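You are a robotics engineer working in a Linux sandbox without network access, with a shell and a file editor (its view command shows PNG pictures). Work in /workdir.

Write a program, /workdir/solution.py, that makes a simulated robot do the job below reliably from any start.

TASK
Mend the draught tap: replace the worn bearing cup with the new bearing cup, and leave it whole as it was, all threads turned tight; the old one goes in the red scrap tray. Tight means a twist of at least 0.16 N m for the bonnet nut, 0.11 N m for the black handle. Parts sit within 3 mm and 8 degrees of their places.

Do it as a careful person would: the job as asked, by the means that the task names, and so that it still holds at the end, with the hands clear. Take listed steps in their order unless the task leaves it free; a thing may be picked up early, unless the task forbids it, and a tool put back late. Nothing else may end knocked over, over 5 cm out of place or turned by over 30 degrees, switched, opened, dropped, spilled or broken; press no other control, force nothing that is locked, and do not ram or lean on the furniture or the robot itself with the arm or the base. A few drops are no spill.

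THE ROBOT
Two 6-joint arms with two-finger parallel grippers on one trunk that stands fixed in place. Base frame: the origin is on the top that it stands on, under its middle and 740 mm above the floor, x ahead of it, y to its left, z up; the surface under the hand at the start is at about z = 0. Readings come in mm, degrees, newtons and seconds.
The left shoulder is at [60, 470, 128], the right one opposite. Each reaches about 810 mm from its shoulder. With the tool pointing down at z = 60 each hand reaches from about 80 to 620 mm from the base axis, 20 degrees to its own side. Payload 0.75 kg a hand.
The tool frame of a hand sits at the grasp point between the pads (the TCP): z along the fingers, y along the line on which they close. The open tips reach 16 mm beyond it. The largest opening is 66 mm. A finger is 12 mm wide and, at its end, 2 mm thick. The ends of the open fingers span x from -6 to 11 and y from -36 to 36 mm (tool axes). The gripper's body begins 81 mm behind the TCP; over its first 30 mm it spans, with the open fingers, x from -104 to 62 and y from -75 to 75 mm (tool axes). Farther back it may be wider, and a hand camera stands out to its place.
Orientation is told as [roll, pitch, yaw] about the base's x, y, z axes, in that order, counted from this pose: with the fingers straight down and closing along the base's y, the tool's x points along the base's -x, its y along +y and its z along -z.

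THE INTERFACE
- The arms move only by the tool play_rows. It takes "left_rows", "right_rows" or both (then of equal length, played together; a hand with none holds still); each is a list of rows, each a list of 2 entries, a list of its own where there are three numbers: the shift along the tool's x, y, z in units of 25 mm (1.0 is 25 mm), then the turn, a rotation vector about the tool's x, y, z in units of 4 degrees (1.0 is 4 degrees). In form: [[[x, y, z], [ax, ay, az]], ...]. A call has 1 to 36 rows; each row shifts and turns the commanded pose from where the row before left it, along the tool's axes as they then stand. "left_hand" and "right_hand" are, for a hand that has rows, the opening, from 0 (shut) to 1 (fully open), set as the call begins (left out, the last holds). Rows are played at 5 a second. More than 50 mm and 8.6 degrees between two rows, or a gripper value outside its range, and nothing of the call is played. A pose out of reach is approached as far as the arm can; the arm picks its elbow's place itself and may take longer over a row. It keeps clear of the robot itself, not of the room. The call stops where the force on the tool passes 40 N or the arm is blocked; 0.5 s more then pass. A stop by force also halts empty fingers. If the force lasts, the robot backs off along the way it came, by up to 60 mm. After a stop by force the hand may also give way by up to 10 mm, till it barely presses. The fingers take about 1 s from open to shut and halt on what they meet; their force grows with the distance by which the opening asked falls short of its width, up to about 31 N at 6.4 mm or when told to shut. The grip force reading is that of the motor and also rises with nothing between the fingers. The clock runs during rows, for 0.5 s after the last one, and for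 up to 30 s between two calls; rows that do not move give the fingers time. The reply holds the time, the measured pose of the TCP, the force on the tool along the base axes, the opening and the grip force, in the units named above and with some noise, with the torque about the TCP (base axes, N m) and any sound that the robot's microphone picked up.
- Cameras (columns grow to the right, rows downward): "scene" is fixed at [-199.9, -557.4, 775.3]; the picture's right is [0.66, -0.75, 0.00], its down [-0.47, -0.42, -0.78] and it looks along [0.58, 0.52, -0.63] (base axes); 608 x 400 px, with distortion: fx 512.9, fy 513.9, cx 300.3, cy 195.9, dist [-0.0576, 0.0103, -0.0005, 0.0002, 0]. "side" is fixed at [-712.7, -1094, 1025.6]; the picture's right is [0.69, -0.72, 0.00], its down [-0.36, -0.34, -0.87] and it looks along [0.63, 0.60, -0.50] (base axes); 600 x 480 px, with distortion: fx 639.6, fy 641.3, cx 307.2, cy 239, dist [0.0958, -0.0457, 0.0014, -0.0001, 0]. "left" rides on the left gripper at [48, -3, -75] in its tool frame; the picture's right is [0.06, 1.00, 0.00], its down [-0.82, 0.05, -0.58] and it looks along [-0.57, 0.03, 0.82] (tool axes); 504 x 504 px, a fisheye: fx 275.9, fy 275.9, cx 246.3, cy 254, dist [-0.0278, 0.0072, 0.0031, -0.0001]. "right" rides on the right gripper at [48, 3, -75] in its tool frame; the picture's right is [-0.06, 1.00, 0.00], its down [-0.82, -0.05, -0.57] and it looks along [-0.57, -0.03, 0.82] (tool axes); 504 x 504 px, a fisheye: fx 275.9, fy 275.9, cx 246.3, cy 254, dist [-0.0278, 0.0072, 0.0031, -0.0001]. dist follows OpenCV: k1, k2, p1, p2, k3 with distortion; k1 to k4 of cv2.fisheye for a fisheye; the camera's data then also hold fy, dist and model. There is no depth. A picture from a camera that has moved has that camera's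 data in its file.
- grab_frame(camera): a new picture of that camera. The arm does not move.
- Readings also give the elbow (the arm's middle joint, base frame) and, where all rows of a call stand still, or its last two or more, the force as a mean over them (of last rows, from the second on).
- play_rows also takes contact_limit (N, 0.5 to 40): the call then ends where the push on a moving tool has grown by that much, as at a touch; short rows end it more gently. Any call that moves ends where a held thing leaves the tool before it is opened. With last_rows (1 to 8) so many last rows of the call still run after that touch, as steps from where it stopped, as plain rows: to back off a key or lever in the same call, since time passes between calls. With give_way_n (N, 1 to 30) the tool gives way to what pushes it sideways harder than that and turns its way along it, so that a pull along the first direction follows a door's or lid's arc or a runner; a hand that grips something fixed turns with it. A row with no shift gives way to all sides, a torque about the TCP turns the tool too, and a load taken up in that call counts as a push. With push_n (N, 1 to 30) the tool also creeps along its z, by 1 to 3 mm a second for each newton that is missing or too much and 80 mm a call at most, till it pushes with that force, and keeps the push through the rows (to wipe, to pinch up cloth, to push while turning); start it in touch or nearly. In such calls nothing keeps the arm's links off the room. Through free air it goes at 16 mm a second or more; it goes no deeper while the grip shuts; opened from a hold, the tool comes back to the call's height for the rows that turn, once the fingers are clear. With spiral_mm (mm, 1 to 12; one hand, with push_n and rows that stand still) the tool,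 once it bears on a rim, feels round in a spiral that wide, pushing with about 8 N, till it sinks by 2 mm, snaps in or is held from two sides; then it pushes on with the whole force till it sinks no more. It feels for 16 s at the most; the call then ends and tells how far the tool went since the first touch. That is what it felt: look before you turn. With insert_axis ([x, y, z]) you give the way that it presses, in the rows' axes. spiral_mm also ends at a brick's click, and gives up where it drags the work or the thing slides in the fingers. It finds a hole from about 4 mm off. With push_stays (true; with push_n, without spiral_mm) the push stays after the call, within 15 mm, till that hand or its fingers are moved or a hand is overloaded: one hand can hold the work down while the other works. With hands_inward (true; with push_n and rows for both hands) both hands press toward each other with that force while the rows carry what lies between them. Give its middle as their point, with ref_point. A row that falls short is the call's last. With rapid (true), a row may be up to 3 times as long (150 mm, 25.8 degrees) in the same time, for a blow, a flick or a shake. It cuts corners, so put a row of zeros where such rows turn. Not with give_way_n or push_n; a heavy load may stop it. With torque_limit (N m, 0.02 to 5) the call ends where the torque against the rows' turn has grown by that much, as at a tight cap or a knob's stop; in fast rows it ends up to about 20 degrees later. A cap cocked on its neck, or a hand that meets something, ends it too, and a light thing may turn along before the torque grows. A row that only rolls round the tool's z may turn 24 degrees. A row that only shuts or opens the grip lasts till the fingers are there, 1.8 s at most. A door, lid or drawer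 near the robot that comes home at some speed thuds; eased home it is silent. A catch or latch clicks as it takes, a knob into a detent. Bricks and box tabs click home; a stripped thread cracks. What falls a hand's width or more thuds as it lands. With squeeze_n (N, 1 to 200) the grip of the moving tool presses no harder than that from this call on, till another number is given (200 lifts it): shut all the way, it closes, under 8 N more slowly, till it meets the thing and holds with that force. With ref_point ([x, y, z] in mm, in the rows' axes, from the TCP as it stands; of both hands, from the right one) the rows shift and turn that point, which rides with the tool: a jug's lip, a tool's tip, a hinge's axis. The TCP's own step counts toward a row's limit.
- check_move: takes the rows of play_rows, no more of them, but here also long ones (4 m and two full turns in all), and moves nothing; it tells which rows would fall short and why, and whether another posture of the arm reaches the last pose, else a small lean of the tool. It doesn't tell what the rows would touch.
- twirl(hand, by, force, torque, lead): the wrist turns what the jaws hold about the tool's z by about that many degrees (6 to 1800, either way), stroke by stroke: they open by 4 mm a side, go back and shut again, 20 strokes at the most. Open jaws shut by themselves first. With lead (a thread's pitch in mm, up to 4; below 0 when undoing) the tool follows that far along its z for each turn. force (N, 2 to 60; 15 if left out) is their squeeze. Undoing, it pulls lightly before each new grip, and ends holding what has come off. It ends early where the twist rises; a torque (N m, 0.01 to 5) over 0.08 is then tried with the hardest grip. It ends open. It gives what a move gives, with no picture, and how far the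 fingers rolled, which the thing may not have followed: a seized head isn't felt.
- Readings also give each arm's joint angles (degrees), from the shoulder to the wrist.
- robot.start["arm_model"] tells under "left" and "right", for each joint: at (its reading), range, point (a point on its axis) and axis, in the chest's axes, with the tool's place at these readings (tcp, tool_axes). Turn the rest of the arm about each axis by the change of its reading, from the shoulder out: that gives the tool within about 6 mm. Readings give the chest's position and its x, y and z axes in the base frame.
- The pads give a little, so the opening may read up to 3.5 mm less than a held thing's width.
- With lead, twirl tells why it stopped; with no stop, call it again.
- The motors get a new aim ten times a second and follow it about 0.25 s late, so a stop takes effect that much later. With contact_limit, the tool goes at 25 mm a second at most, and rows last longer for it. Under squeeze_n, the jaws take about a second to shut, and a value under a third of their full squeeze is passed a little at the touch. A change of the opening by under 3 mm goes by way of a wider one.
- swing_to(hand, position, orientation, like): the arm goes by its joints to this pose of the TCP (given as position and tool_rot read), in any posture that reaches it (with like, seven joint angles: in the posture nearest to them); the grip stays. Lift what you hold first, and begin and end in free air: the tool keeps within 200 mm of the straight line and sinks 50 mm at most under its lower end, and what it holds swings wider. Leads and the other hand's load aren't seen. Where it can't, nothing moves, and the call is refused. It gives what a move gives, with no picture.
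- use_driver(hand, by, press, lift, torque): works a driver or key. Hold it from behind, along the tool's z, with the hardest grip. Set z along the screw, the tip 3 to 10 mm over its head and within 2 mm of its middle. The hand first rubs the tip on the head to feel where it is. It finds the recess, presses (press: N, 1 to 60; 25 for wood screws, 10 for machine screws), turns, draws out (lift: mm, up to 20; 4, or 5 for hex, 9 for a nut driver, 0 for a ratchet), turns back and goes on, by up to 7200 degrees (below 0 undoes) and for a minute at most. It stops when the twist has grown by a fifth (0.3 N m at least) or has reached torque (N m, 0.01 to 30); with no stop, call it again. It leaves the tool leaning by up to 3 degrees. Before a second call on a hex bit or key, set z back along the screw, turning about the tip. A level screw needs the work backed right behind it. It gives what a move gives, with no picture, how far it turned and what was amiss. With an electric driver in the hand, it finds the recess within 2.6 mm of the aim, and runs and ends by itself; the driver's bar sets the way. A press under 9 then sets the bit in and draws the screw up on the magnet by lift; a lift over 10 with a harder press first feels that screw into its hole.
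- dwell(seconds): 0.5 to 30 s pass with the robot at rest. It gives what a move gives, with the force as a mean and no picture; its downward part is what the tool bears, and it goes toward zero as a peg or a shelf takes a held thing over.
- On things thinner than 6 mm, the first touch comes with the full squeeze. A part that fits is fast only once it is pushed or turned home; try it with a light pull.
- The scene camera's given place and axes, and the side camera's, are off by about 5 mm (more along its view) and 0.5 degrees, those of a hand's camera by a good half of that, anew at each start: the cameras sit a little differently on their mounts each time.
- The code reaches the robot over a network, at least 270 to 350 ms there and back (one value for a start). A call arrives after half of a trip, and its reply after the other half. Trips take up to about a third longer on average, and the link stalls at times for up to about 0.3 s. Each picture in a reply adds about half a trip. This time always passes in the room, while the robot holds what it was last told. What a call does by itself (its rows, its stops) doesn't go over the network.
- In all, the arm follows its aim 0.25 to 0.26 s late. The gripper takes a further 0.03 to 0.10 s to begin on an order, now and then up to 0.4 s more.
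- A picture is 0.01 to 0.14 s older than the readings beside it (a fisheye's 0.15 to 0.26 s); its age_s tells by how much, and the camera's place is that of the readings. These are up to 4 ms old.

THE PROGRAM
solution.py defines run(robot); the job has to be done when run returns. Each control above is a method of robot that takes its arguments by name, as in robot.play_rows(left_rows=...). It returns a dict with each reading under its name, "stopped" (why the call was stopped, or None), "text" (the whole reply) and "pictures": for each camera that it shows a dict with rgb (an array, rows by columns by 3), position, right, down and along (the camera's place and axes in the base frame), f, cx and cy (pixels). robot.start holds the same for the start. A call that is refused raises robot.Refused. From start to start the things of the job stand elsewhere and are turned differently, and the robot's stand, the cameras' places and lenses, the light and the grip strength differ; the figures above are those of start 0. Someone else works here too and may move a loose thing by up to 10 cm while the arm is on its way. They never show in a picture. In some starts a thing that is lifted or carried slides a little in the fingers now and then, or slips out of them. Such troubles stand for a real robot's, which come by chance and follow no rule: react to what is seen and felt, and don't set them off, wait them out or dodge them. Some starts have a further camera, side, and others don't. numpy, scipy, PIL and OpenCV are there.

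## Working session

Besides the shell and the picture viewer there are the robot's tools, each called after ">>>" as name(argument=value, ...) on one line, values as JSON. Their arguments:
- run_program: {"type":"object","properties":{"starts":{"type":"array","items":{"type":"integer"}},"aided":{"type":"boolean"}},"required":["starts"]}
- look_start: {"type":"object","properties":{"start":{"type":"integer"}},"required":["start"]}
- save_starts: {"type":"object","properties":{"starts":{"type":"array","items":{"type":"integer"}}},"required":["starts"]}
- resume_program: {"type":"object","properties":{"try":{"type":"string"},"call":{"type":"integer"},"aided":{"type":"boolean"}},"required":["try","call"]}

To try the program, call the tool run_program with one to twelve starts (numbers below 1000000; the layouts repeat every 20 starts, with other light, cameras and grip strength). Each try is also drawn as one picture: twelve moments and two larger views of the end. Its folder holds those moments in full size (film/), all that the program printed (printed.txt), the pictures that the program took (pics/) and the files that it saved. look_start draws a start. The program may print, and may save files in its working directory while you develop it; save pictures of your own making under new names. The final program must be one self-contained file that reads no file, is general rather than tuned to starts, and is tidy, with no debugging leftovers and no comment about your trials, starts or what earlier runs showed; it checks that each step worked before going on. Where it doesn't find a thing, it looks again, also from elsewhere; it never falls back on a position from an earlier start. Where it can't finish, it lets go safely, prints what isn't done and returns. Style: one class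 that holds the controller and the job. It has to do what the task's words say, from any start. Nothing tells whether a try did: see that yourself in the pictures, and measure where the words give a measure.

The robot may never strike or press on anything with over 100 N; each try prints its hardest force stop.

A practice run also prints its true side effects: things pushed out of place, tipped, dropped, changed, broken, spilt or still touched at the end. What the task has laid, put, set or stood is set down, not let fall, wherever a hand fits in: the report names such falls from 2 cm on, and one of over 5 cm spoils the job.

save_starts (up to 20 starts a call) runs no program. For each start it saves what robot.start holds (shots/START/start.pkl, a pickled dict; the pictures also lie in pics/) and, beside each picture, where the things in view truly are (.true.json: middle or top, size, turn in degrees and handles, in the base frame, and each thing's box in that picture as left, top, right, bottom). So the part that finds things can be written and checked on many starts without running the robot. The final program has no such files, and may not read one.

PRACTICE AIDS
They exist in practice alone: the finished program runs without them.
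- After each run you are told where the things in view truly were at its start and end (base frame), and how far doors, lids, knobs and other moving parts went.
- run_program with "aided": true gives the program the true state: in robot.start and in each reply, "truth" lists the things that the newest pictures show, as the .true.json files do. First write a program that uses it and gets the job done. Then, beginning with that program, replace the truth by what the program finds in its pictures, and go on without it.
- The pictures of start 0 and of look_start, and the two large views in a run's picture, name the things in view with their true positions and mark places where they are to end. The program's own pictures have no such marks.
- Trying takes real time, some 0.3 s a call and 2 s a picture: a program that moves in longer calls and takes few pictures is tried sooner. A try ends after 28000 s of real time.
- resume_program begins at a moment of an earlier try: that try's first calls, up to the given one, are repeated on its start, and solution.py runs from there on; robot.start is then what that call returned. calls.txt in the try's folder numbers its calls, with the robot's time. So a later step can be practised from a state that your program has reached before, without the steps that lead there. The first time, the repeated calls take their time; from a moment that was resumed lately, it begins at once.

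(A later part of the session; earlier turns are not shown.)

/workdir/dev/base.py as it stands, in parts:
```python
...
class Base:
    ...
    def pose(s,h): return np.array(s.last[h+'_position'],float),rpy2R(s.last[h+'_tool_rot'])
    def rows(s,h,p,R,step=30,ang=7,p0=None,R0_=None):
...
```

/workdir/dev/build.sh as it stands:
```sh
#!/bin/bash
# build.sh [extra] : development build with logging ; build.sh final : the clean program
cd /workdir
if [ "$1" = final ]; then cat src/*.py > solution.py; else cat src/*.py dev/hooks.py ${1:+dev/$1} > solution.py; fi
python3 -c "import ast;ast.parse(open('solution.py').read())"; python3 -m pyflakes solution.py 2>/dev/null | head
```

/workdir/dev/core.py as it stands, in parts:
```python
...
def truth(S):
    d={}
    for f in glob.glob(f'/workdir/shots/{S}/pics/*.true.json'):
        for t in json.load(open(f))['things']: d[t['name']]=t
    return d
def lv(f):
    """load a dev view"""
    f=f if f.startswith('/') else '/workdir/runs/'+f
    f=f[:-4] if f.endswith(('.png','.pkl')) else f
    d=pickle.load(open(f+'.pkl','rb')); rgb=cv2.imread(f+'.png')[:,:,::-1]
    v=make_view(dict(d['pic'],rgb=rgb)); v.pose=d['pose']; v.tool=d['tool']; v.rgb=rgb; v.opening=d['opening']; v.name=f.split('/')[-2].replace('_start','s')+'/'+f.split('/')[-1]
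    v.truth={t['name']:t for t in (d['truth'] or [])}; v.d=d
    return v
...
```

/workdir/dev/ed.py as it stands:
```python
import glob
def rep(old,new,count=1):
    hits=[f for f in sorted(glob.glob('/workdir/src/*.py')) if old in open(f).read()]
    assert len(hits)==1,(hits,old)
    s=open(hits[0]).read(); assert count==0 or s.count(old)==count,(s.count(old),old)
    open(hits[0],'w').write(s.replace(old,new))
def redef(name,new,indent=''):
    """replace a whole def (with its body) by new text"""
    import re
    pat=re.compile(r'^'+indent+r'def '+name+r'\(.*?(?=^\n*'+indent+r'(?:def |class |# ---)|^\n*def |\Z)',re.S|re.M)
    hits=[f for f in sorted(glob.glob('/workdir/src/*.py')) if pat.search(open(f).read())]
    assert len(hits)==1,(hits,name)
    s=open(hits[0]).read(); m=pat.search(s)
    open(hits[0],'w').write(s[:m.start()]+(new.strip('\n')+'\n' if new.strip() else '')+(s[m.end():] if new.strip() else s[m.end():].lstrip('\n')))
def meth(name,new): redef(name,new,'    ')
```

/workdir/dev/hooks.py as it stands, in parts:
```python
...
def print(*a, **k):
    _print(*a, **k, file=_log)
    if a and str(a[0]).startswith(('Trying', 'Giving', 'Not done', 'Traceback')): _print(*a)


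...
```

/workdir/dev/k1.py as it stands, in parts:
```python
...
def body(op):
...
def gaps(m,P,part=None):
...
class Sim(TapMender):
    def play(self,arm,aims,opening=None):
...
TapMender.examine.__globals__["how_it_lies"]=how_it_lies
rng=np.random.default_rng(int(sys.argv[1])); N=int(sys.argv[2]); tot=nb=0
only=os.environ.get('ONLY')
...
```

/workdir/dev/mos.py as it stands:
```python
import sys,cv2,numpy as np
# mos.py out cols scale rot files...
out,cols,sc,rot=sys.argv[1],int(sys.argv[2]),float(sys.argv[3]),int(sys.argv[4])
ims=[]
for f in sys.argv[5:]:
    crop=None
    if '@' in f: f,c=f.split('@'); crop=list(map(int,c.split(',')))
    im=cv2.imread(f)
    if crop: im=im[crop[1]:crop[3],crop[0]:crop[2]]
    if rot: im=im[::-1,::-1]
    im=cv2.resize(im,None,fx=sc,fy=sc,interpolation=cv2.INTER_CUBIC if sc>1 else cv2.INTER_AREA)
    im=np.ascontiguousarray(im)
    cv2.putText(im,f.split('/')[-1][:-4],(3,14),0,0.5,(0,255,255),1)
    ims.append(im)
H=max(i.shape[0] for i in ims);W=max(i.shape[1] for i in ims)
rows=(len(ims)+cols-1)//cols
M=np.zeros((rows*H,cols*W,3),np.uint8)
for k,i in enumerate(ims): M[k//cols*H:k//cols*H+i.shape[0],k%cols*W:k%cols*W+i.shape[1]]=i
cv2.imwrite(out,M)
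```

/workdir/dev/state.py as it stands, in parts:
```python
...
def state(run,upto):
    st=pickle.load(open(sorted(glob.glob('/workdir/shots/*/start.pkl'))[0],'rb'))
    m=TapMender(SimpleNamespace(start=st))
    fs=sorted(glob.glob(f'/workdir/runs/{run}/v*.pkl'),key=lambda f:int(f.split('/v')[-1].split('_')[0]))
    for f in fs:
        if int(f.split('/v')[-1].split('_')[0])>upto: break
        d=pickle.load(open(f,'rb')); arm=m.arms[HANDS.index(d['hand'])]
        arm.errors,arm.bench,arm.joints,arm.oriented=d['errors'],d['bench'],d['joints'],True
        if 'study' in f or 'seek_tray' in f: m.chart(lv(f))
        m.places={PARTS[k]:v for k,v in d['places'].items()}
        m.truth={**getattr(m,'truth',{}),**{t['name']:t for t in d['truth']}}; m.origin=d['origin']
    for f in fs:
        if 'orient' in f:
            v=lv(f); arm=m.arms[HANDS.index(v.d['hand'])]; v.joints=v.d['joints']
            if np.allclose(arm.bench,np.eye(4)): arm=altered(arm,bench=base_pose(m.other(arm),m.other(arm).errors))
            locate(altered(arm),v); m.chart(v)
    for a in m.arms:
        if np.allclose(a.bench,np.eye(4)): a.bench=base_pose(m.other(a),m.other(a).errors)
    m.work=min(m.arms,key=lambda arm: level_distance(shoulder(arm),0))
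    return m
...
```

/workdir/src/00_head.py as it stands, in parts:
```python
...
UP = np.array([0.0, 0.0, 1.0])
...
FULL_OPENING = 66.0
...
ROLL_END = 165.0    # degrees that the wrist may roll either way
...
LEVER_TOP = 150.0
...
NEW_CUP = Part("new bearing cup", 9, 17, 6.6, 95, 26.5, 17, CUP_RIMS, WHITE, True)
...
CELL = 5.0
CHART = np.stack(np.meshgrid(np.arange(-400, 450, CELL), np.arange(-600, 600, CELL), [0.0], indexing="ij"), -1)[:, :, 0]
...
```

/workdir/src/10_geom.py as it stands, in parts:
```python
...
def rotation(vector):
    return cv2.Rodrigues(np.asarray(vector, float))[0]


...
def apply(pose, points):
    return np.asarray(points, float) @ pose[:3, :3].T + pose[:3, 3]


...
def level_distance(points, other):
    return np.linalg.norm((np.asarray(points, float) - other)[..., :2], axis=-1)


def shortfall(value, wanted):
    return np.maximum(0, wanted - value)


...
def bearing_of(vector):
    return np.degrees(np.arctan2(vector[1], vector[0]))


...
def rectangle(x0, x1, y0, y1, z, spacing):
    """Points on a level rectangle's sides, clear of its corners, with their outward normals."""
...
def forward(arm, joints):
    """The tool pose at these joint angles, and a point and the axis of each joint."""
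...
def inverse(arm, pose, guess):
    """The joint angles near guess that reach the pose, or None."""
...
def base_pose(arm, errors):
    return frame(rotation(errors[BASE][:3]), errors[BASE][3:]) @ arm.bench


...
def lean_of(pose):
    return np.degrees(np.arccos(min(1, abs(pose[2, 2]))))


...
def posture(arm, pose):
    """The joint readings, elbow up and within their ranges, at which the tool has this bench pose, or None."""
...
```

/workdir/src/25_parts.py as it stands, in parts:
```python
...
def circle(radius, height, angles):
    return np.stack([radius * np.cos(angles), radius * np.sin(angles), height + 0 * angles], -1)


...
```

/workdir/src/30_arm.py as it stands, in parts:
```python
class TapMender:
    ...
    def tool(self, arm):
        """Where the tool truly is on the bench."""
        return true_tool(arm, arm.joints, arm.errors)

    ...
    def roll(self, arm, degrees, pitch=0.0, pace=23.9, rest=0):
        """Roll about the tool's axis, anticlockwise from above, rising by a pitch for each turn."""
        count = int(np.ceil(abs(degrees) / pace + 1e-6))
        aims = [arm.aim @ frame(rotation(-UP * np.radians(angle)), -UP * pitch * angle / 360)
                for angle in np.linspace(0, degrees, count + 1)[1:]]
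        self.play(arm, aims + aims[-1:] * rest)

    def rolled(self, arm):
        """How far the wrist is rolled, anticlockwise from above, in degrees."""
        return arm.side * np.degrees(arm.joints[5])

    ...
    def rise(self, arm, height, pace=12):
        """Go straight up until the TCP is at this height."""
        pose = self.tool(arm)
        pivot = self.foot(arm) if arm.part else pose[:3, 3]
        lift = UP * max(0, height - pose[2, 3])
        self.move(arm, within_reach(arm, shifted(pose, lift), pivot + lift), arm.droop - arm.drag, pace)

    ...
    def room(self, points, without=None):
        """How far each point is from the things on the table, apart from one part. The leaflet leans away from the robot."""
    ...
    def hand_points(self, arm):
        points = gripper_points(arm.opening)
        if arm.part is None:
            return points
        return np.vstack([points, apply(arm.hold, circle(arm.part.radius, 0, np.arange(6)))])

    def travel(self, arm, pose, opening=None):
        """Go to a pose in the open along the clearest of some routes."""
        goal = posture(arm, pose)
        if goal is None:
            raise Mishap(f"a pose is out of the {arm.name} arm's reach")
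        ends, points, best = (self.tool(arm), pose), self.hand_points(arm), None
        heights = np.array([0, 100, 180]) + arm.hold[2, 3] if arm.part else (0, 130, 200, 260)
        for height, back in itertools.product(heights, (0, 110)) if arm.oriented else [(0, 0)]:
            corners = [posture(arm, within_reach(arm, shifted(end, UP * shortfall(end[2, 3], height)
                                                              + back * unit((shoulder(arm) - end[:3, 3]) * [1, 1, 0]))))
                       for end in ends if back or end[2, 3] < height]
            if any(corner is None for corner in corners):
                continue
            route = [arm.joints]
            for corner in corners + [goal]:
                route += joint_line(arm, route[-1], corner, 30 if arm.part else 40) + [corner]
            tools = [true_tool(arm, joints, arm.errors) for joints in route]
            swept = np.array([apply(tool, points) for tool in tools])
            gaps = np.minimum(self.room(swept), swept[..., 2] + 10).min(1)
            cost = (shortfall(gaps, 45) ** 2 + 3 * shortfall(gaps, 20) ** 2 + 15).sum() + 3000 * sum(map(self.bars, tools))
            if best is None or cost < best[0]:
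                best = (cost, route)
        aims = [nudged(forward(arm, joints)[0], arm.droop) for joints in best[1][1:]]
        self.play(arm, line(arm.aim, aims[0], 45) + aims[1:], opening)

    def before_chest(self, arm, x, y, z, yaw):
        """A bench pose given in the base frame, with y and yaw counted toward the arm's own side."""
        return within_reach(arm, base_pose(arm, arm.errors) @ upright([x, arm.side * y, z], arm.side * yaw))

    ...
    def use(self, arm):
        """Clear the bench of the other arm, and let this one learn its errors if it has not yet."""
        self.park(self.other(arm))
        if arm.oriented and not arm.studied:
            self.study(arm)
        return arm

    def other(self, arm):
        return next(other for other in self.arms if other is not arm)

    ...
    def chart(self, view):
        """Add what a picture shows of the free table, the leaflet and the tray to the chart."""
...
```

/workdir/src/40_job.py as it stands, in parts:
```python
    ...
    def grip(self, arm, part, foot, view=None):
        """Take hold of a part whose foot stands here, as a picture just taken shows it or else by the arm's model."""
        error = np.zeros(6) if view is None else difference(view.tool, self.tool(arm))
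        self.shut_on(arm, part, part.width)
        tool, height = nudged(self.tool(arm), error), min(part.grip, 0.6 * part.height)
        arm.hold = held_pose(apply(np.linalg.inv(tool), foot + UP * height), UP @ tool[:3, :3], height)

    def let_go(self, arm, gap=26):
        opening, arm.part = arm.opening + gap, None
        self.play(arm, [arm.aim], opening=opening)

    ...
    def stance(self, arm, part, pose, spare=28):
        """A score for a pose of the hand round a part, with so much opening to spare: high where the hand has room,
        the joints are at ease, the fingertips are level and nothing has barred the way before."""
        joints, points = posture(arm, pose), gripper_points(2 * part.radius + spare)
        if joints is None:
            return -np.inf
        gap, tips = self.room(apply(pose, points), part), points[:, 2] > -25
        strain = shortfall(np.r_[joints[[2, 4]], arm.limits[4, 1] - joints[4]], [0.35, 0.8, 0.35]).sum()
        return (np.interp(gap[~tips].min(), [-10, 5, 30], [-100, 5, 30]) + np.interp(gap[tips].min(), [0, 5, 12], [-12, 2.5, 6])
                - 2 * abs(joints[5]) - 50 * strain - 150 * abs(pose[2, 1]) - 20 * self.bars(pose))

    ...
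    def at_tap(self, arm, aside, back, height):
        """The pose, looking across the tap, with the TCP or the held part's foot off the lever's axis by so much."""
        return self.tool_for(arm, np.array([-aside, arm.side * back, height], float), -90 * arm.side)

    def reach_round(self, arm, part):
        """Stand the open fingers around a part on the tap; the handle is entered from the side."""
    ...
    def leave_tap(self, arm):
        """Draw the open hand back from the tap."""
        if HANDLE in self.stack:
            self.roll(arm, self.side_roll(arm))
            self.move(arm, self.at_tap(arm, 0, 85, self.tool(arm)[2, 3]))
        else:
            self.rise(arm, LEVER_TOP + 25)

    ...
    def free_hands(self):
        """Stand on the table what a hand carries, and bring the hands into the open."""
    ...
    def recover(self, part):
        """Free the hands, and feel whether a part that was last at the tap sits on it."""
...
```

```bash
cd /workdir/dev; cat > k1d.py <<'E'
s=open('/workdir/dev/k1.py').read()
s=s.replace("rng=np.random","""_tr=Sim.travel
def _t(self,arm,pose,opening=None):
    a=self.tool(arm); print(' travel',arm.name,a[:3,3],round(bearing_of(-a[:3,0])),round(lean_of(a)),'->',pose[:3,3],round(bearing_of(-pose[:3,0])),round(lean_of(pose)),np.degrees(arm.joints),np.degrees(posture(arm,pose)),'gap',self.room(apply(pose,self.hand_points(arm))).min().round())
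    _tr(self,arm,pose,opening); print('    ',self.bad)
Sim.travel=_t
rng=np.random""")
s+="""
im=np.dstack([np.clip(m.from_paper*4,0,255),np.clip(m.from_things*2,0,255),255*(m.table_votes==0)]).astype(np.uint8)
t=m.truth['leaflet']; c=np.r_[np.array(t['centre'][:2])-m.origin,0]; P=c+rectangle(-210,210,-96.5,96.5,0,5)[0]@rotation(UP*np.radians(t['yaw'])).T
for p in P:
    i,j=((p[:2]-CHART[0,0,:2])/CELL).round().astype(int)
    if 0<=i<im.shape[0] and 0<=j<im.shape[1]: im[i,j]=0
cv2.imwrite('c_%s.png'%os.environ['ONLY'][-5:].replace('#','_'),cv2.resize(im[::-1,::-1],None,fx=3,fy=3,interpolation=0))
"""
exec(s)
E
ONLY='034_start112#12' python3 k1d.py 2 12 034_start111 034_start112 | cut -c1-200 | grep -v '{}'; ONLY='034_start115#2' python3 k1d.py 2 12 034_start111 034_start112 034_start116 034_start117 034_start115 | cut -c1-200| grep -v '{}' | head -12;  ONLY='033_start103#8' python3 k1d.py 1 12 033_start100 033_start101 033_start103 | cut -c1-200| grep -v '{}'; python3 mos.py a.png 2 1 0 c_115_2.png c_103_8.png
```

```text
 travel right [  0. -25. 175.] 90 0 -> [  -1. -158.  154.] 60 0 [ 67.  21.  72.  -5.  89. -24.] [ 58.  -0. 105.  -5.  77.  -3.] gap 65.0
 travel right [  -1. -158.  154.] 60 0 -> [-170.  141.  104.] 90 5 [ 58.  -0. 105.  -5.  77.  -3.] [90. 52. 32. -5. 93. -2.] gap 11.0
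 travel right [-170.  141.  104.] 90 5 -> [-170.  141.   99.] 90 5 [90. 52. 32. -5. 93. -2.] [90. 52. 33. -5. 92. -2.] gap 12.0
 travel right [-170.  141.   69.] 90 3 -> [  -0. -160.   84.] -165 0 [90. 55. 33. -5. 92. -2.] [  58.    4.  114.   -6.   64. -138.] gap 40.0
     {'body hover/travel': -14, 'lever hover/travel': -3}
 travel right [   0. -160.   94.] -165 0 -> [   0. -160.   99.] -165 0 [  58.    3.  113.   -6.   65. -138.] [  58.    3.  113.   -6.   66. -138.] gap 39.0
     {'body hover/travel': -14, 'lever hover/travel': -3}
 travel right [   0. -160.   69.] -165 0 -> [-70.  -0. 196.] 90 0 [  58.    6.  116.   -6.   61. -138.] [ 77.  21.  68.  -5.  93. -15.] gap -16.0
     {'body hover/travel': -14, 'lever hover/travel': -3}
034_start112#12 bonnet nut [-170.  142.] base [ 71. 117.] stand s23 rel0 s30 {'body hover/travel': -14, 'lever hover/travel': -3}
bad 1 of 1
 travel right [ -0. -25. 175.] 90 0 -> [-140.  -83.  147.] 75 0 [ 55.  32.  53.  -1.  97. -34.] [67.  8. 96. -1. 78. -7.] gap 40.0
 travel right [-140.  -83.  147.] 75 0 -> [ 58. -71. 115.] 45 0 [67.  8. 96. -1. 78. -7.] [47. 33. 64. -1. 86.  3.] gap 21.0
 travel right [ 58. -71. 115.] 45 0 -> [ 56. -71. 115.] 105 0 [47. 33. 64. -1. 86.  3.] [ 47.  32.  64.  -1.  85. -57.] gap 35.0
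 travel right [ 56. -71. 115.] 105 0 -> [ 59. -73. 115.] -15 0 [ 47.  32.  64.  -1.  85. -57.] [47. 32. 64. -1. 85. 63.] gap 8.0
     {'leaf examine/travel': -1}
 travel right [ 59. -73. 115.] -15 0 -> [ 57. -71.  92.] 90 0 [47. 32. 64. -1. 85. 63.] [ 47.  33.  67.  -1.  82. -42.] gap 36.0
     {'leaf examine/travel': -1}
 travel right [ 57. -71.  62.] 90 0 -> [-219. -159.   77.] 45 0 [ 47.  35.  70.  -1.  77. -42.] [ 76.  -4. 125.  -1.  61.  32.] gap 53.0
     {'leaf examine/travel': -1, 'leaf lower_to/move': -13, 'leaf grip/shut_on': -13, 'leaf rise/move': -13}
 travel right [-219. -159.   87.] 45 0 -> [-219. -159.   92.] 45 0 [ 76.  -5. 124.  -1.  63.  32.] [ 76.  -6. 124.  -1.  64.  32.] gap 58.0
     {'leaf examine/travel': -1, 'leaf lower_to/move': -13, 'leaf grip/shut_on': -13, 'leaf rise/move': -13}
 travel right [-219. -159.   62.] 45 0 -> [-70.   2. 189.] 90 0 [ 76.  -3. 127.  -1.  58.  32.] [ 64.  29.  56.  -1.  97. -25.] gap 49.0
 travel right [  0. -25. 175.] 90 0 -> [-88. -50. 228.] 60 0 [ 55.  30.  56.   3.  93. -38.] [62. 15. 70.  3. 95. -1.] gap 51.0
 travel right [-88. -50. 228.] 60 0 -> [ -65. -407.  304.] 1 0 [62. 15. 70.  3. 95. -1.] [  7. -25. 100.   3. 104.   4.] gap 74.0
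 travel left [-74. 473. 301.] 1 0 -> [138. -86.  96.] -63 45 [  8. -24. 100.   0. 104.   8.] [54. 58. 33. -0. 44. -6.] gap 10.0
033_start103#8 brass collar [143. -92.] base [ 490. -126.] lie349 {'the brass collar lies where no hand fits in stand_up/turn_over': 0}
bad 1 of 1
```

View /workdir/dev/a.png

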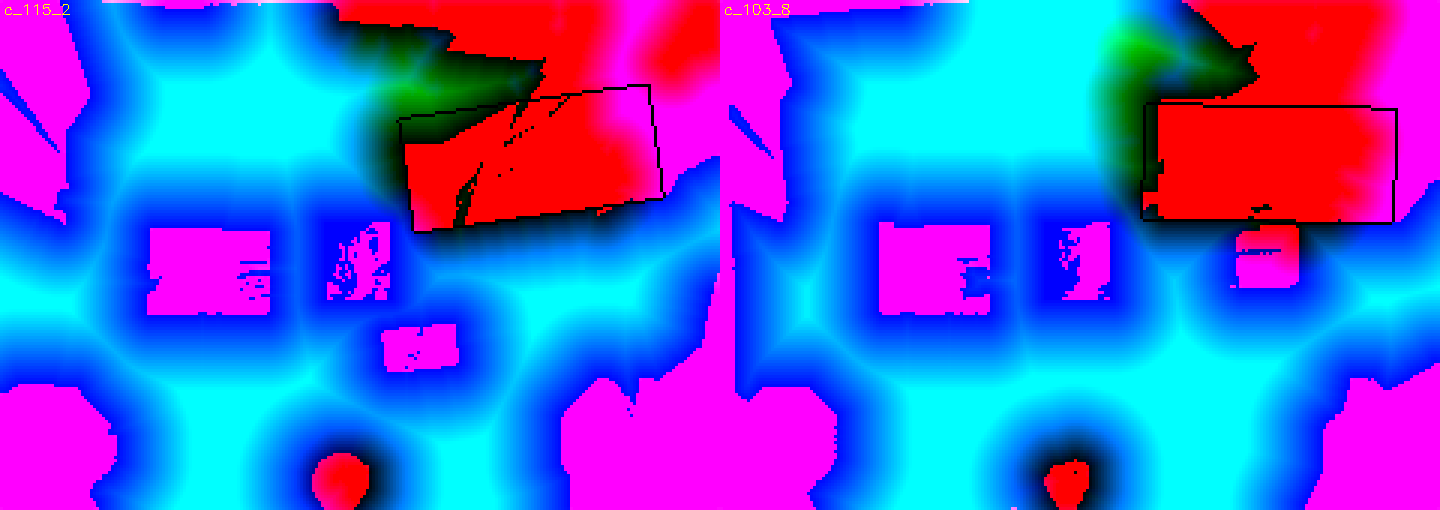

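```bash
cd /workdir/dev; python3 - <<'E'
s=open('state.py').read()
s=s.replace("        if 'study' in f or 'seek_tray' in f: m.chart(lv(f))","        if 'study' in f or 'seek_tray' in f:\n            if np.allclose(m.other(arm).bench,np.eye(4)): m.other(arm).bench=base_pose(arm,arm.errors)\n            m.chart(lv(f))")
open('state.py','w').write(s)
E
PYTHONPATH=. python3 - <<'E'
from ed import *
meth('recover','''    def recover(self, part):
        """Free the hands, and feel whether a part that was last at the tap sits on it or has caught on the lever's tip."""
        self.free_hands()
        self.last_seen = self.places.pop(part, self.last_seen)
        if part not in self.stack and level_distance(self.last_seen, 0) > 40:
            return
        arm = self.use(self.work)
        self.stack.add(part)
        self.reach_round(arm, part)
        self.play(arm, [arm.aim], opening=0)
        seated = abs(arm.opening - part.width) < 3
        self.let_go(arm, 40 if part.thread or not seated else 26)
        if not seated and not part.thread:
            self.rise(arm, LEVER_TOP + 4)
            self.play(arm, [arm.aim], opening=0)
            if arm.opening > part.width - 3:
                self.grip(arm, part, UP * (LEVER_TOP - 10))
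                self.stack.remove(part)
                return self.free_hands()
            self.let_go(arm)
        self.leave_tap(arm)
        if not seated:
            self.stack.remove(part)
''')
E
(OMP_NUM_THREADS=1 timeout 500 python3 k1.py 3 20 033_start100 033_start101 033_start103 033_start105 034_start109 > o3a.txt 2>&1 &); OMP_NUM_THREADS=1 timeout 500 python3 k1.py 2 20 034_start111 034_start112 034_start116 034_start117 034_start115 > o3b.txt 2>&1; sleep 20; cat o3a.txt o3b.txt | cut -c1-300; sed -n 1,40p ../runs/041_start165/log.txt | head -0; grep -E "DROPPING|Trying" ../runs/041_start16[56]/log.txt ../runs/041_start170/log.txt | cut -c1-160 | uniq | head -20
```

```text
033_start100#4 brass collar [-67.  58.] base [277. 130.] stand s9 rel0 s31 {'body grip/shut_on': -1}
033_start100#11 bonnet nut [-270.  -97.] base [ 77. -29.] lie189 {'the bonnet nut lies where no hand fits in stand_up/turn_over': 0}
033_start100#12 bonnet nut [-288.  -16.] base [57. 51.] head {'the bonnet nut lies where no hand fits in stand_up/turn_over': 0}
033_start100#16 black handle [-267.  -35.] base [79. 33.] lie92 {'the black handle lies where no hand fits in stand_up/turn_over': 0}
033_start101#3 brass collar [106. 146.] base [358. 164.] lie315 {"a pose is out of the left arm's reach stand_up/turn_over/travel": 0}
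033_start101#7 black handle [-196.  148.] base [ 56. 166.] lie347 s7 rel90 s35 rel10 s36 rel0 s36 {'bonnet nut lower_to/move': -12, 'bonnet nut turn_over/shut_on': -2, 'bonnet nut rise/move': -1}
033_start103#8 new bearing cup [109.  -7.] base [453. -39.] lie87 s-58 rel90 s35 rel10 s36 rel0 s36 {'back lower_to/move': -3, 'body lower_to/move': -4, 'back turn_over/shut_on': -2, 'body turn_over/shut_on': 0}
033_start105#10 bonnet nut [-186.  -15.] base [ 77. -43.] lie184 s-45 rel90 s31 rel10 s36 rel0 s36 {'body lower_to/move': -8, 'body turn_over/shut_on': -8, 'body rise/move': -8}
033_start105#18 bonnet nut [-156. -344.] base [ 101. -373.] lie124 {'the bonnet nut lies where no hand fits in stand_up/turn_over': 0}
034_start109#8 new bearing cup [ -16. -156.] base [ 226. -191.] lie125 s14 rel90 s35 rel10 s36 rel0 s35 {'brass collar lower_to/move': -4}
034_start109#11 new bearing cup [   7. -209.] base [ 249. -244.] lie206 s25 rel90 s35 rel10 s36 rel0 s35 {' tray lower_to/move': -1}
034_start109#12 friction washer [  73. -256.] base [ 313. -293.] stand s35 rel0 s33 {' tray lower_to/move': -1}
034_start109#20 black handle [-205.   91.] base [43. 61.] stand {'the black handle lies where no hand fits in stand_up/turn_over': 0}
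bad 13 of 100
034_start111#4 brass collar [-92. 193.] base [248. 208.] lie214 s5 rel90 s35 rel10 s34 rel0 s33 {'board lower_to/move': -1}
034_start111#15 bonnet nut [-98. 150.] base [243. 165.] stand s11 rel0 s35 {'board lower_to/move': -2, 'brass collar lower_to/move': -1, 'board grip/shut_on': 0}
034_start112#9 bonnet nut [-170.  142.] base [ 68. 115.] stand s20 rel0 s30 {'lever hover/travel': -3}
034_start116#12 brass collar [123. -50.] base [469.  16.] stand s-7 rel0 s36 rel0 s30 {' tray rise/move': 0}
034_start117#2 bonnet nut [ 95. -45.] base [441.  28.] stand s2 rel0 s36 {' tray lower_to/move': -3}
034_start115#12 brass collar [128. -65.] base [ 485. -100.] lie285 {'leaf examine/travel': -9, 'the brass collar lies where no hand fits in stand_up/turn_over': 0}
034_start115#20 new bearing cup [-67. -31.] base [291. -63.] lie78 s-18 rel90 s35 rel10 s36 rel0 s36 {' tray lower_to/move': -5, ' tray turn_over/shut_on': -3}
bad 7 of 100
../runs/041_start165/log.txt:DROPPING ('black handle', 'strip') at [-119.6 -267.9  185.8]
../runs/041_start165/log.txt:Trying again: the black handle left the fingers.
../runs/041_start165/log.txt:DROPPING ('friction washer', 'strip') at [-209.4 -280.9  184.6]
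../runs/041_start165/log.txt:Trying again: the friction washer left the fingers.
../runs/041_start165/log.txt:DROPPING ('new bearing cup', 'refit') at [-103.8  -94.7  182.3]
../runs/041_start165/log.txt:Trying again: the new bearing cup left the fingers.
../runs/041_start165/log.txt:Trying again: the right hand does not come to its place.
../runs/041_start166/log.txt:DROPPING ('brass collar', 'strip') at [-184.2  141.9  180.4]
../runs/041_start166/log.txt:Trying again: the brass collar left the fingers.
../runs/041_start166/log.txt:DROPPING ('bonnet nut', 'strip') at [-34.4  48.6 182.7]
../runs/041_start166/log.txt:Trying again: the bonnet nut left the fingers.
../runs/041_start166/log.txt:Trying again: the fingers did not close on the bonnet nut.
../runs/041_start170/log.txt:DROPPING ('black handle', 'strip') at [-161.3  193.3  184.6]
../runs/041_start170/log.txt:Trying again: the black handle left the fingers.
../runs/041_start170/log.txt:DROPPING ('friction washer', 'refit') at [-92.2  77.4 149.5]
../runs/041_start170/log.txt:Trying again: the friction washer left the fingers.
../runs/041_start170/log.txt:DROPPING ('bonnet nut', 'refit') at [-118.2  -26.8   76.4]
../runs/041_start170/log.txt:Trying again: the bonnet nut left the fingers.
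../runs/041_start170/log.txt:DROPPING ('black handle', 'refit') at [-109.3  108.1   96.1]
../runs/041_start170/log.txt:Trying again: the black handle left the fingers.
```

```bash
cd /workdir/dev; PYTHONPATH=. python3 - <<'E'
from ed import *
rep('''        strain = shortfall(np.r_[joints[[2, 4]], arm.limits[4, 1] - joints[4]], [0.35, 0.8, 0.35]).sum()
''','''        strain = shortfall(np.r_[joints[[2, 4]], arm.limits[4:, 1] - np.abs(joints[4:])], [0.35, 0.8, 0.35, 0.25]).sum()
''')
rep('''            cost = (shortfall(gaps, 45) ** 2 + 3 * shortfall(gaps, 20) ** 2 + 15).sum() + 3000 * sum(map(self.bars, tools))
''','''            cost = (shortfall(gaps[:, None], [45, 20, 10]) ** 2 @ [1, 3, 100] + 15).sum() + 3000 * sum(map(self.bars, tools))
''')
E
cat > k2.py <<'E'
"""kinematic run of the normal job: routes"""
s=open('/workdir/dev/k1.py').read()
exec(s[:s.index('rng=np.random')])
class S2(Sim):
    def play(self,arm,aims,opening=None):
        arm.parked=False
        if opening is not None: arm.opening=self.steps[0][1].width if opening==0 else min(opening,66)
        who=[f.name for f in traceback.extract_stack() if f.filename=='job']
        self.fixed={p:f for p,f in self.places.items() if p is not self.steps[0][1]}
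        path=[self.tool(arm)[:3,3]]; low=(99,'')
        for aim in aims if who[-1]=='travel' else aims[::4]+aims[-1:]:
            arm.joints=inverse(arm,aim,arm.joints); arm.aim=arm.read=aim; path.append(self.tool(arm)[:3,3])
            if who[-1]=='travel':
                P=apply(self.tool(arm),body(arm.opening))
                if arm.part: P=np.vstack([P,apply(self.tool(arm)@arm.hold,circle(arm.part.radius,0,np.arange(6)))])
                low=min([low]+[(round(g),k) for k,g in gaps(self,P).items()])
        path=np.array(path)
        if who[-1]=='travel':
            L=np.linalg.norm(np.diff(path,axis=0),axis=1).sum()
            if arm.part: self.rows.append((len(aims),L,np.linalg.norm(path[-1]-path[0])))
            self.low=min(self.low,low+(who[-2],self.steps[0][1].name))
            if arm.part and os.environ.get('V'): print('  ',self.steps[0][0].__name__,arm.part.name,len(aims),'rows',round(L),'mm',path[0],path[len(path)//3],path[2*len(path)//3],path[-1],low)
    def find_part(self,view,part,near): return near
    def unscrew(self,arm): self.roll(arm,ROLL_END-self.rolled(arm))
    def tighten(self,arm,run): pass
    def find_lever(self,arm): self.travel(arm, self.at_tap(arm, 0, 25, LEVER_TOP + 25), opening=FULL_OPENING); return np.zeros(3)
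    def spot_tray(self,v): pass
    def in_tray(self,*a): return True
for run in sys.argv[1:]:
    m=state(run,26); m.__class__=S2; m.rows=[]; m.low=(99,''); m.steps=[(getattr(m,s.__name__),p) for s,p in m.steps[:-1]]
    t=m.truth['new bearing cup']; m.places={NEW_CUP:np.r_[np.array(t['centre'][:2])-m.origin,0]}
    for a in m.arms:
        a.joints=posture(a,m.at_tap(a,0,150,230) if a is m.work else m.before_chest(a,280,440,300,0)); a.aim=a.read=forward(a,a.joints)[0]; a.parked=a is not m.work; a.opening=66; a.force=np.zeros(3); a.studied=True
    while m.steps: m.steps[0][0](m.steps[0][1]); del m.steps[0]
    print(run,'carries',len(m.rows),'rows, mm, direct',np.sum(m.rows,0),'least',m.low,flush=True)
E
V=1 python3 k2.py 033_start105 033_start100 2>&1 | cut -c1-200
```

```text
   strip black handle 37 rows 465 mm [ -0.  -0. 218.] [ -64. -145.  241.] [-107. -242.  238.] [ -75. -170.  110.] (25, 'lever')
Traceback (most recent call last):
  File "/workdir/dev/k2.py", line 34, in <module>
    while m.steps: m.steps[0][0](m.steps[0][1]); del m.steps[0]
                   ~~~~~~~~~~~~~^^^^^^^^^^^^^^^
  File "job", line 709, in strip
  File "job", line 622, in take_off
  File "job", line 578, in reach_round
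  File "<string>", line 70, in _lt
AttributeError: 'S2' object has no attribute 'notes'. Did you mean: 'note'?
```

```bash
cd /workdir/dev; sed -i 's/^    def spot_tray(self,v): pass/    def spot_tray(self,v): pass\n    lower_to=TapMender.lower_to/' k2.py; V=1 python3 k2.py 033_start105 033_start100 033_start101 2>&1 | cut -c1-200
```

```text
   strip black handle 37 rows 465 mm [ -0.  -0. 218.] [ -64. -145.  241.] [-107. -242.  238.] [ -75. -170.  110.] (25, 'lever')
   strip brass collar 19 rows 358 mm [ -0.   2. 187.] [-67. -49. 215.] [-148. -160.  199.] [-148. -159.   79.] (30, 'lever')
   strip bonnet nut 33 rows 531 mm [ -0.  -0. 192.] [-107. -137.  219.] [-197. -248.  214.] [-220. -170.   84.] (24, 'lever')
   strip friction washer 20 rows 434 mm [ -0.   2. 185.] [  47. -129.  217.] [  26. -284.  197.] [  26. -284.   77.] (30, 'lever')
   scrap worn bearing cup 15 rows 296 mm [ -0.   2. 195.] [ 27. -76. 214.] [  33. -157.  183.] [  31. -159.   91.] (30, 'lever')
   refit new bearing cup 19 rows 172 mm [-103. -107.   72.] [-89. -60. 113.] [-76. -19. 163.] [-70.   2. 199.] (28, 'body')
   refit friction washer 21 rows 461 mm [  26. -284.   62.] [  30. -261.  202.] [ -2. -89. 210.] [-70.   2. 189.] (49, 'lever')
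   refit bonnet nut 21 rows 458 mm [-220. -170.   69.] [-204. -257.  139.] [-100. -106.  196.] [-70.  -0. 196.] (49, 'brass collar')
   refit brass collar 11 rows 221 mm [-148. -160.   64.] [-118.  -79.  117.] [-86. -19. 167.] [-70.   2. 191.] (36, 'black handle')
   refit black handle 11 rows 214 mm [ -75. -170.   95.] [-63. -89. 151.] [-64. -25. 200.] [-70.  -0. 222.] (31, 'body')
033_start105 carries 10 rows, mm, direct [ 207. 3610. 2448.] least (24, 'lever', 'hover', 'bonnet nut')
   strip black handle 36 rows 427 mm [  0.   0. 218.] [-92. 119. 237.] [-147.  180.  235.] [-110.  105.  110.] (25, 'lever')
   strip brass collar 30 rows 408 mm [ -0.  -2. 187.] [-95.  98. 202.] [-168.  135.  200.] [-143.   41.   79.] (25, 'lever')
   strip bonnet nut 44 rows 392 mm [  0.   0. 192.] [-97.  82. 204.] [-154.   75.  204.] [-145.  -30.   84.] (24, 'lever')
   strip friction washer 19 rows 394 mm [ -0.  -2. 185.] [-62.  89. 197.] [ 35. 163. 181.] [106. 108.  77.] (24, 'lever')
   scrap worn bearing cup 21 rows 456 mm [ -0.  -2. 195.] [-70.  66. 208.] [-162.  -61.  207.] [-135. -168.   91.] (25, 'lever')
   refit new bearing cup 13 rows 250 mm [ 57. -92.  71.] [ 32. -83. 128.] [-95. -73. 126.] [-95. -73.  86.] (41, 'bonnet nut')
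   refit new bearing cup 8 rows 162 mm [-95. -77.  72.] [-95. -77. 127.] [-74. -22. 182.] [-70.  -2. 199.] (42, 'bonnet nut')
   refit friction washer 21 rows 447 mm [106. 108.  62.] [ 18. 175. 197.] [-120.   96.  197.] [-70.  -2. 189.] (55, 'board')
   refit bonnet nut 7 rows 151 mm [-145.  -30.   69.] [-118.  -26.  111.] [-81.  -9. 175.] [-70.   0. 196.] (29, 'body')
   refit brass collar 20 rows 167 mm [-143.   41.   64.] [-125.   26.  137.] [-93.   7. 169.] [-70.  -2. 191.] (43, 'black handle')
   refit black handle 8 rows 171 mm [-110.  105.   95.] [-86.  50. 150.] [-73.  10. 205.] [-70.   0. 222.] (26, 'body')
033_start100 carries 11 rows, mm, direct [ 227. 3425. 1998.] least (24, 'lever', 'hover', 'bonnet nut')
   strip black handle 37 rows 419 mm [  0.  -0. 218.] [-69. 128. 236.] [-119.  191.  234.] [-105.  105.  110.] (24, 'lever')
   strip brass collar 19 rows 395 mm [  0.  -2. 187.] [-43.  99. 199.] [ 52. 170. 182.] [111. 103.  79.] (24, 'lever')
   strip bonnet nut 28 rows 360 mm [  0.  -0. 192.] [-56.  52. 222.] [-124.  153.  211.] [-135.  175.   84.] (32, 'lever')
   strip friction washer 17 rows 354 mm [  0.  -2. 185.] [ 82.  76. 199.] [139. 167. 173.] [137. 169.  77.] (30, 'lever')
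   scrap worn bearing cup 14 rows 266 mm [  0.  -2. 195.] [-40. -71. 207.] [ -74. -115.  158.] [ -74. -112.   87.] (30, 'lever')
   scrap worn bearing cup 15 rows 284 mm [ -76. -108.   72.] [ -43. -148.  129.] [   5. -256.  128.] [   8. -278.   90.] (36, ' tray')
   refit new bearing cup 15 rows 290 mm [ 113. -147.   72.] [  66. -127.  127.] [ -52. -107.  127.] [ -76. -108.   86.] (62, 'lever')
   refit new bearing cup 8 rows 170 mm [ -74. -112.   71.] [-69. -73. 133.] [-69. -21. 184.] [-70.  -2. 199.] (38, 'body')
   refit friction washer 21 rows 455 mm [137. 169.  62.] [ 41. 219. 126.] [-98. 104. 189.] [-70.  -2. 189.] (51, 'board')
   refit bonnet nut 13 rows 256 mm [-135.  175.   69.] [-128.  152.  136.] [-92.  49. 181.] [-70.  -0. 196.] (37, 'black handle')
   refit brass collar 21 rows 447 mm [111. 103.  64.] [ 39. 186. 199.] [-98. 104. 199.] [-70.  -2. 191.] (57, 'lever')
   refit black handle 8 rows 170 mm [-105.  105.   95.] [-87.  47. 150.] [-74.   9. 205.] [-70.  -0. 222.] (24, 'body')
033_start101 carries 12 rows, mm, direct [ 216. 3865. 2519.] least (24, 'body', 'thread_on', 'black handle')
```

```bash
cd /workdir/dev; (OMP_NUM_THREADS=1 timeout 500 python3 k2.py 033_start10{2,3,4,6,7,8} 033_start11{1,3,4} > o3a.txt 2>&1 &); OMP_NUM_THREADS=1 timeout 500 python3 k2.py 034_start109 034_start11{0,2,5,6,7,8,9} 036_start209 > o3b.txt 2>&1; sleep 15; cat o3a.txt o3b.txt | cut -c1-200; ./build.sh
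```

```text
033_start102 carries 11 rows, mm, direct [ 222. 3486. 2076.] least (24, 'lever', 'hover', 'bonnet nut')
033_start103 carries 10 rows, mm, direct [ 201. 3070. 2030.] least (25, 'lever', 'hover', 'bonnet nut')
033_start104 carries 11 rows, mm, direct [ 232. 3219. 1941.] least (24, 'lever', 'hover', 'bonnet nut')
033_start106 carries 12 rows, mm, direct [ 248. 3944. 2478.] least (24, 'lever', 'hover', 'bonnet nut')
033_start107 carries 11 rows, mm, direct [ 235. 3702. 2232.] least (24, 'lever', 'hover', 'bonnet nut')
033_start108 carries 12 rows, mm, direct [ 249. 3871. 2438.] least (24, 'lever', 'hover', 'black handle')
033_start111 carries 11 rows, mm, direct [ 240. 3574. 2176.] least (25, 'lever', 'hover', 'friction washer')
033_start113 carries 11 rows, mm, direct [ 239. 3255. 2109.] least (26, 'lever', 'hover', 'bonnet nut')
034_start109 carries 10 rows, mm, direct [ 211. 3619. 2160.] least (24, 'lever', 'hover', 'black handle')
034_start110 carries 12 rows, mm, direct [ 225. 3376. 2132.] least (24, 'lever', 'hover', 'bonnet nut')
034_start112 carries 10 rows, mm, direct [ 202. 3657. 2219.] least (24, 'lever', 'hover', 'friction washer')
034_start115 carries 11 rows, mm, direct [ 250. 3291. 2132.] least (24, 'body', 'close_in', 'new bearing cup')
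034_start116 carries 10 rows, mm, direct [ 224. 3228. 1906.] least (24, 'lever', 'hover', 'bonnet nut')
034_start117 carries 10 rows, mm, direct [ 192. 2795. 1842.] least (24, 'lever', 'hover', 'bonnet nut')
034_start118 carries 10 rows, mm, direct [ 214. 3236. 1945.] least (24, 'lever', 'hover', 'bonnet nut')
034_start119 carries 11 rows, mm, direct [ 212. 3251. 2077.] least (24, 'lever', 'hover', 'bonnet nut')
036_start209 carries 10 rows, mm, direct [ 239. 3620. 2147.] least (24, 'lever', 'hover', 'black handle')
```

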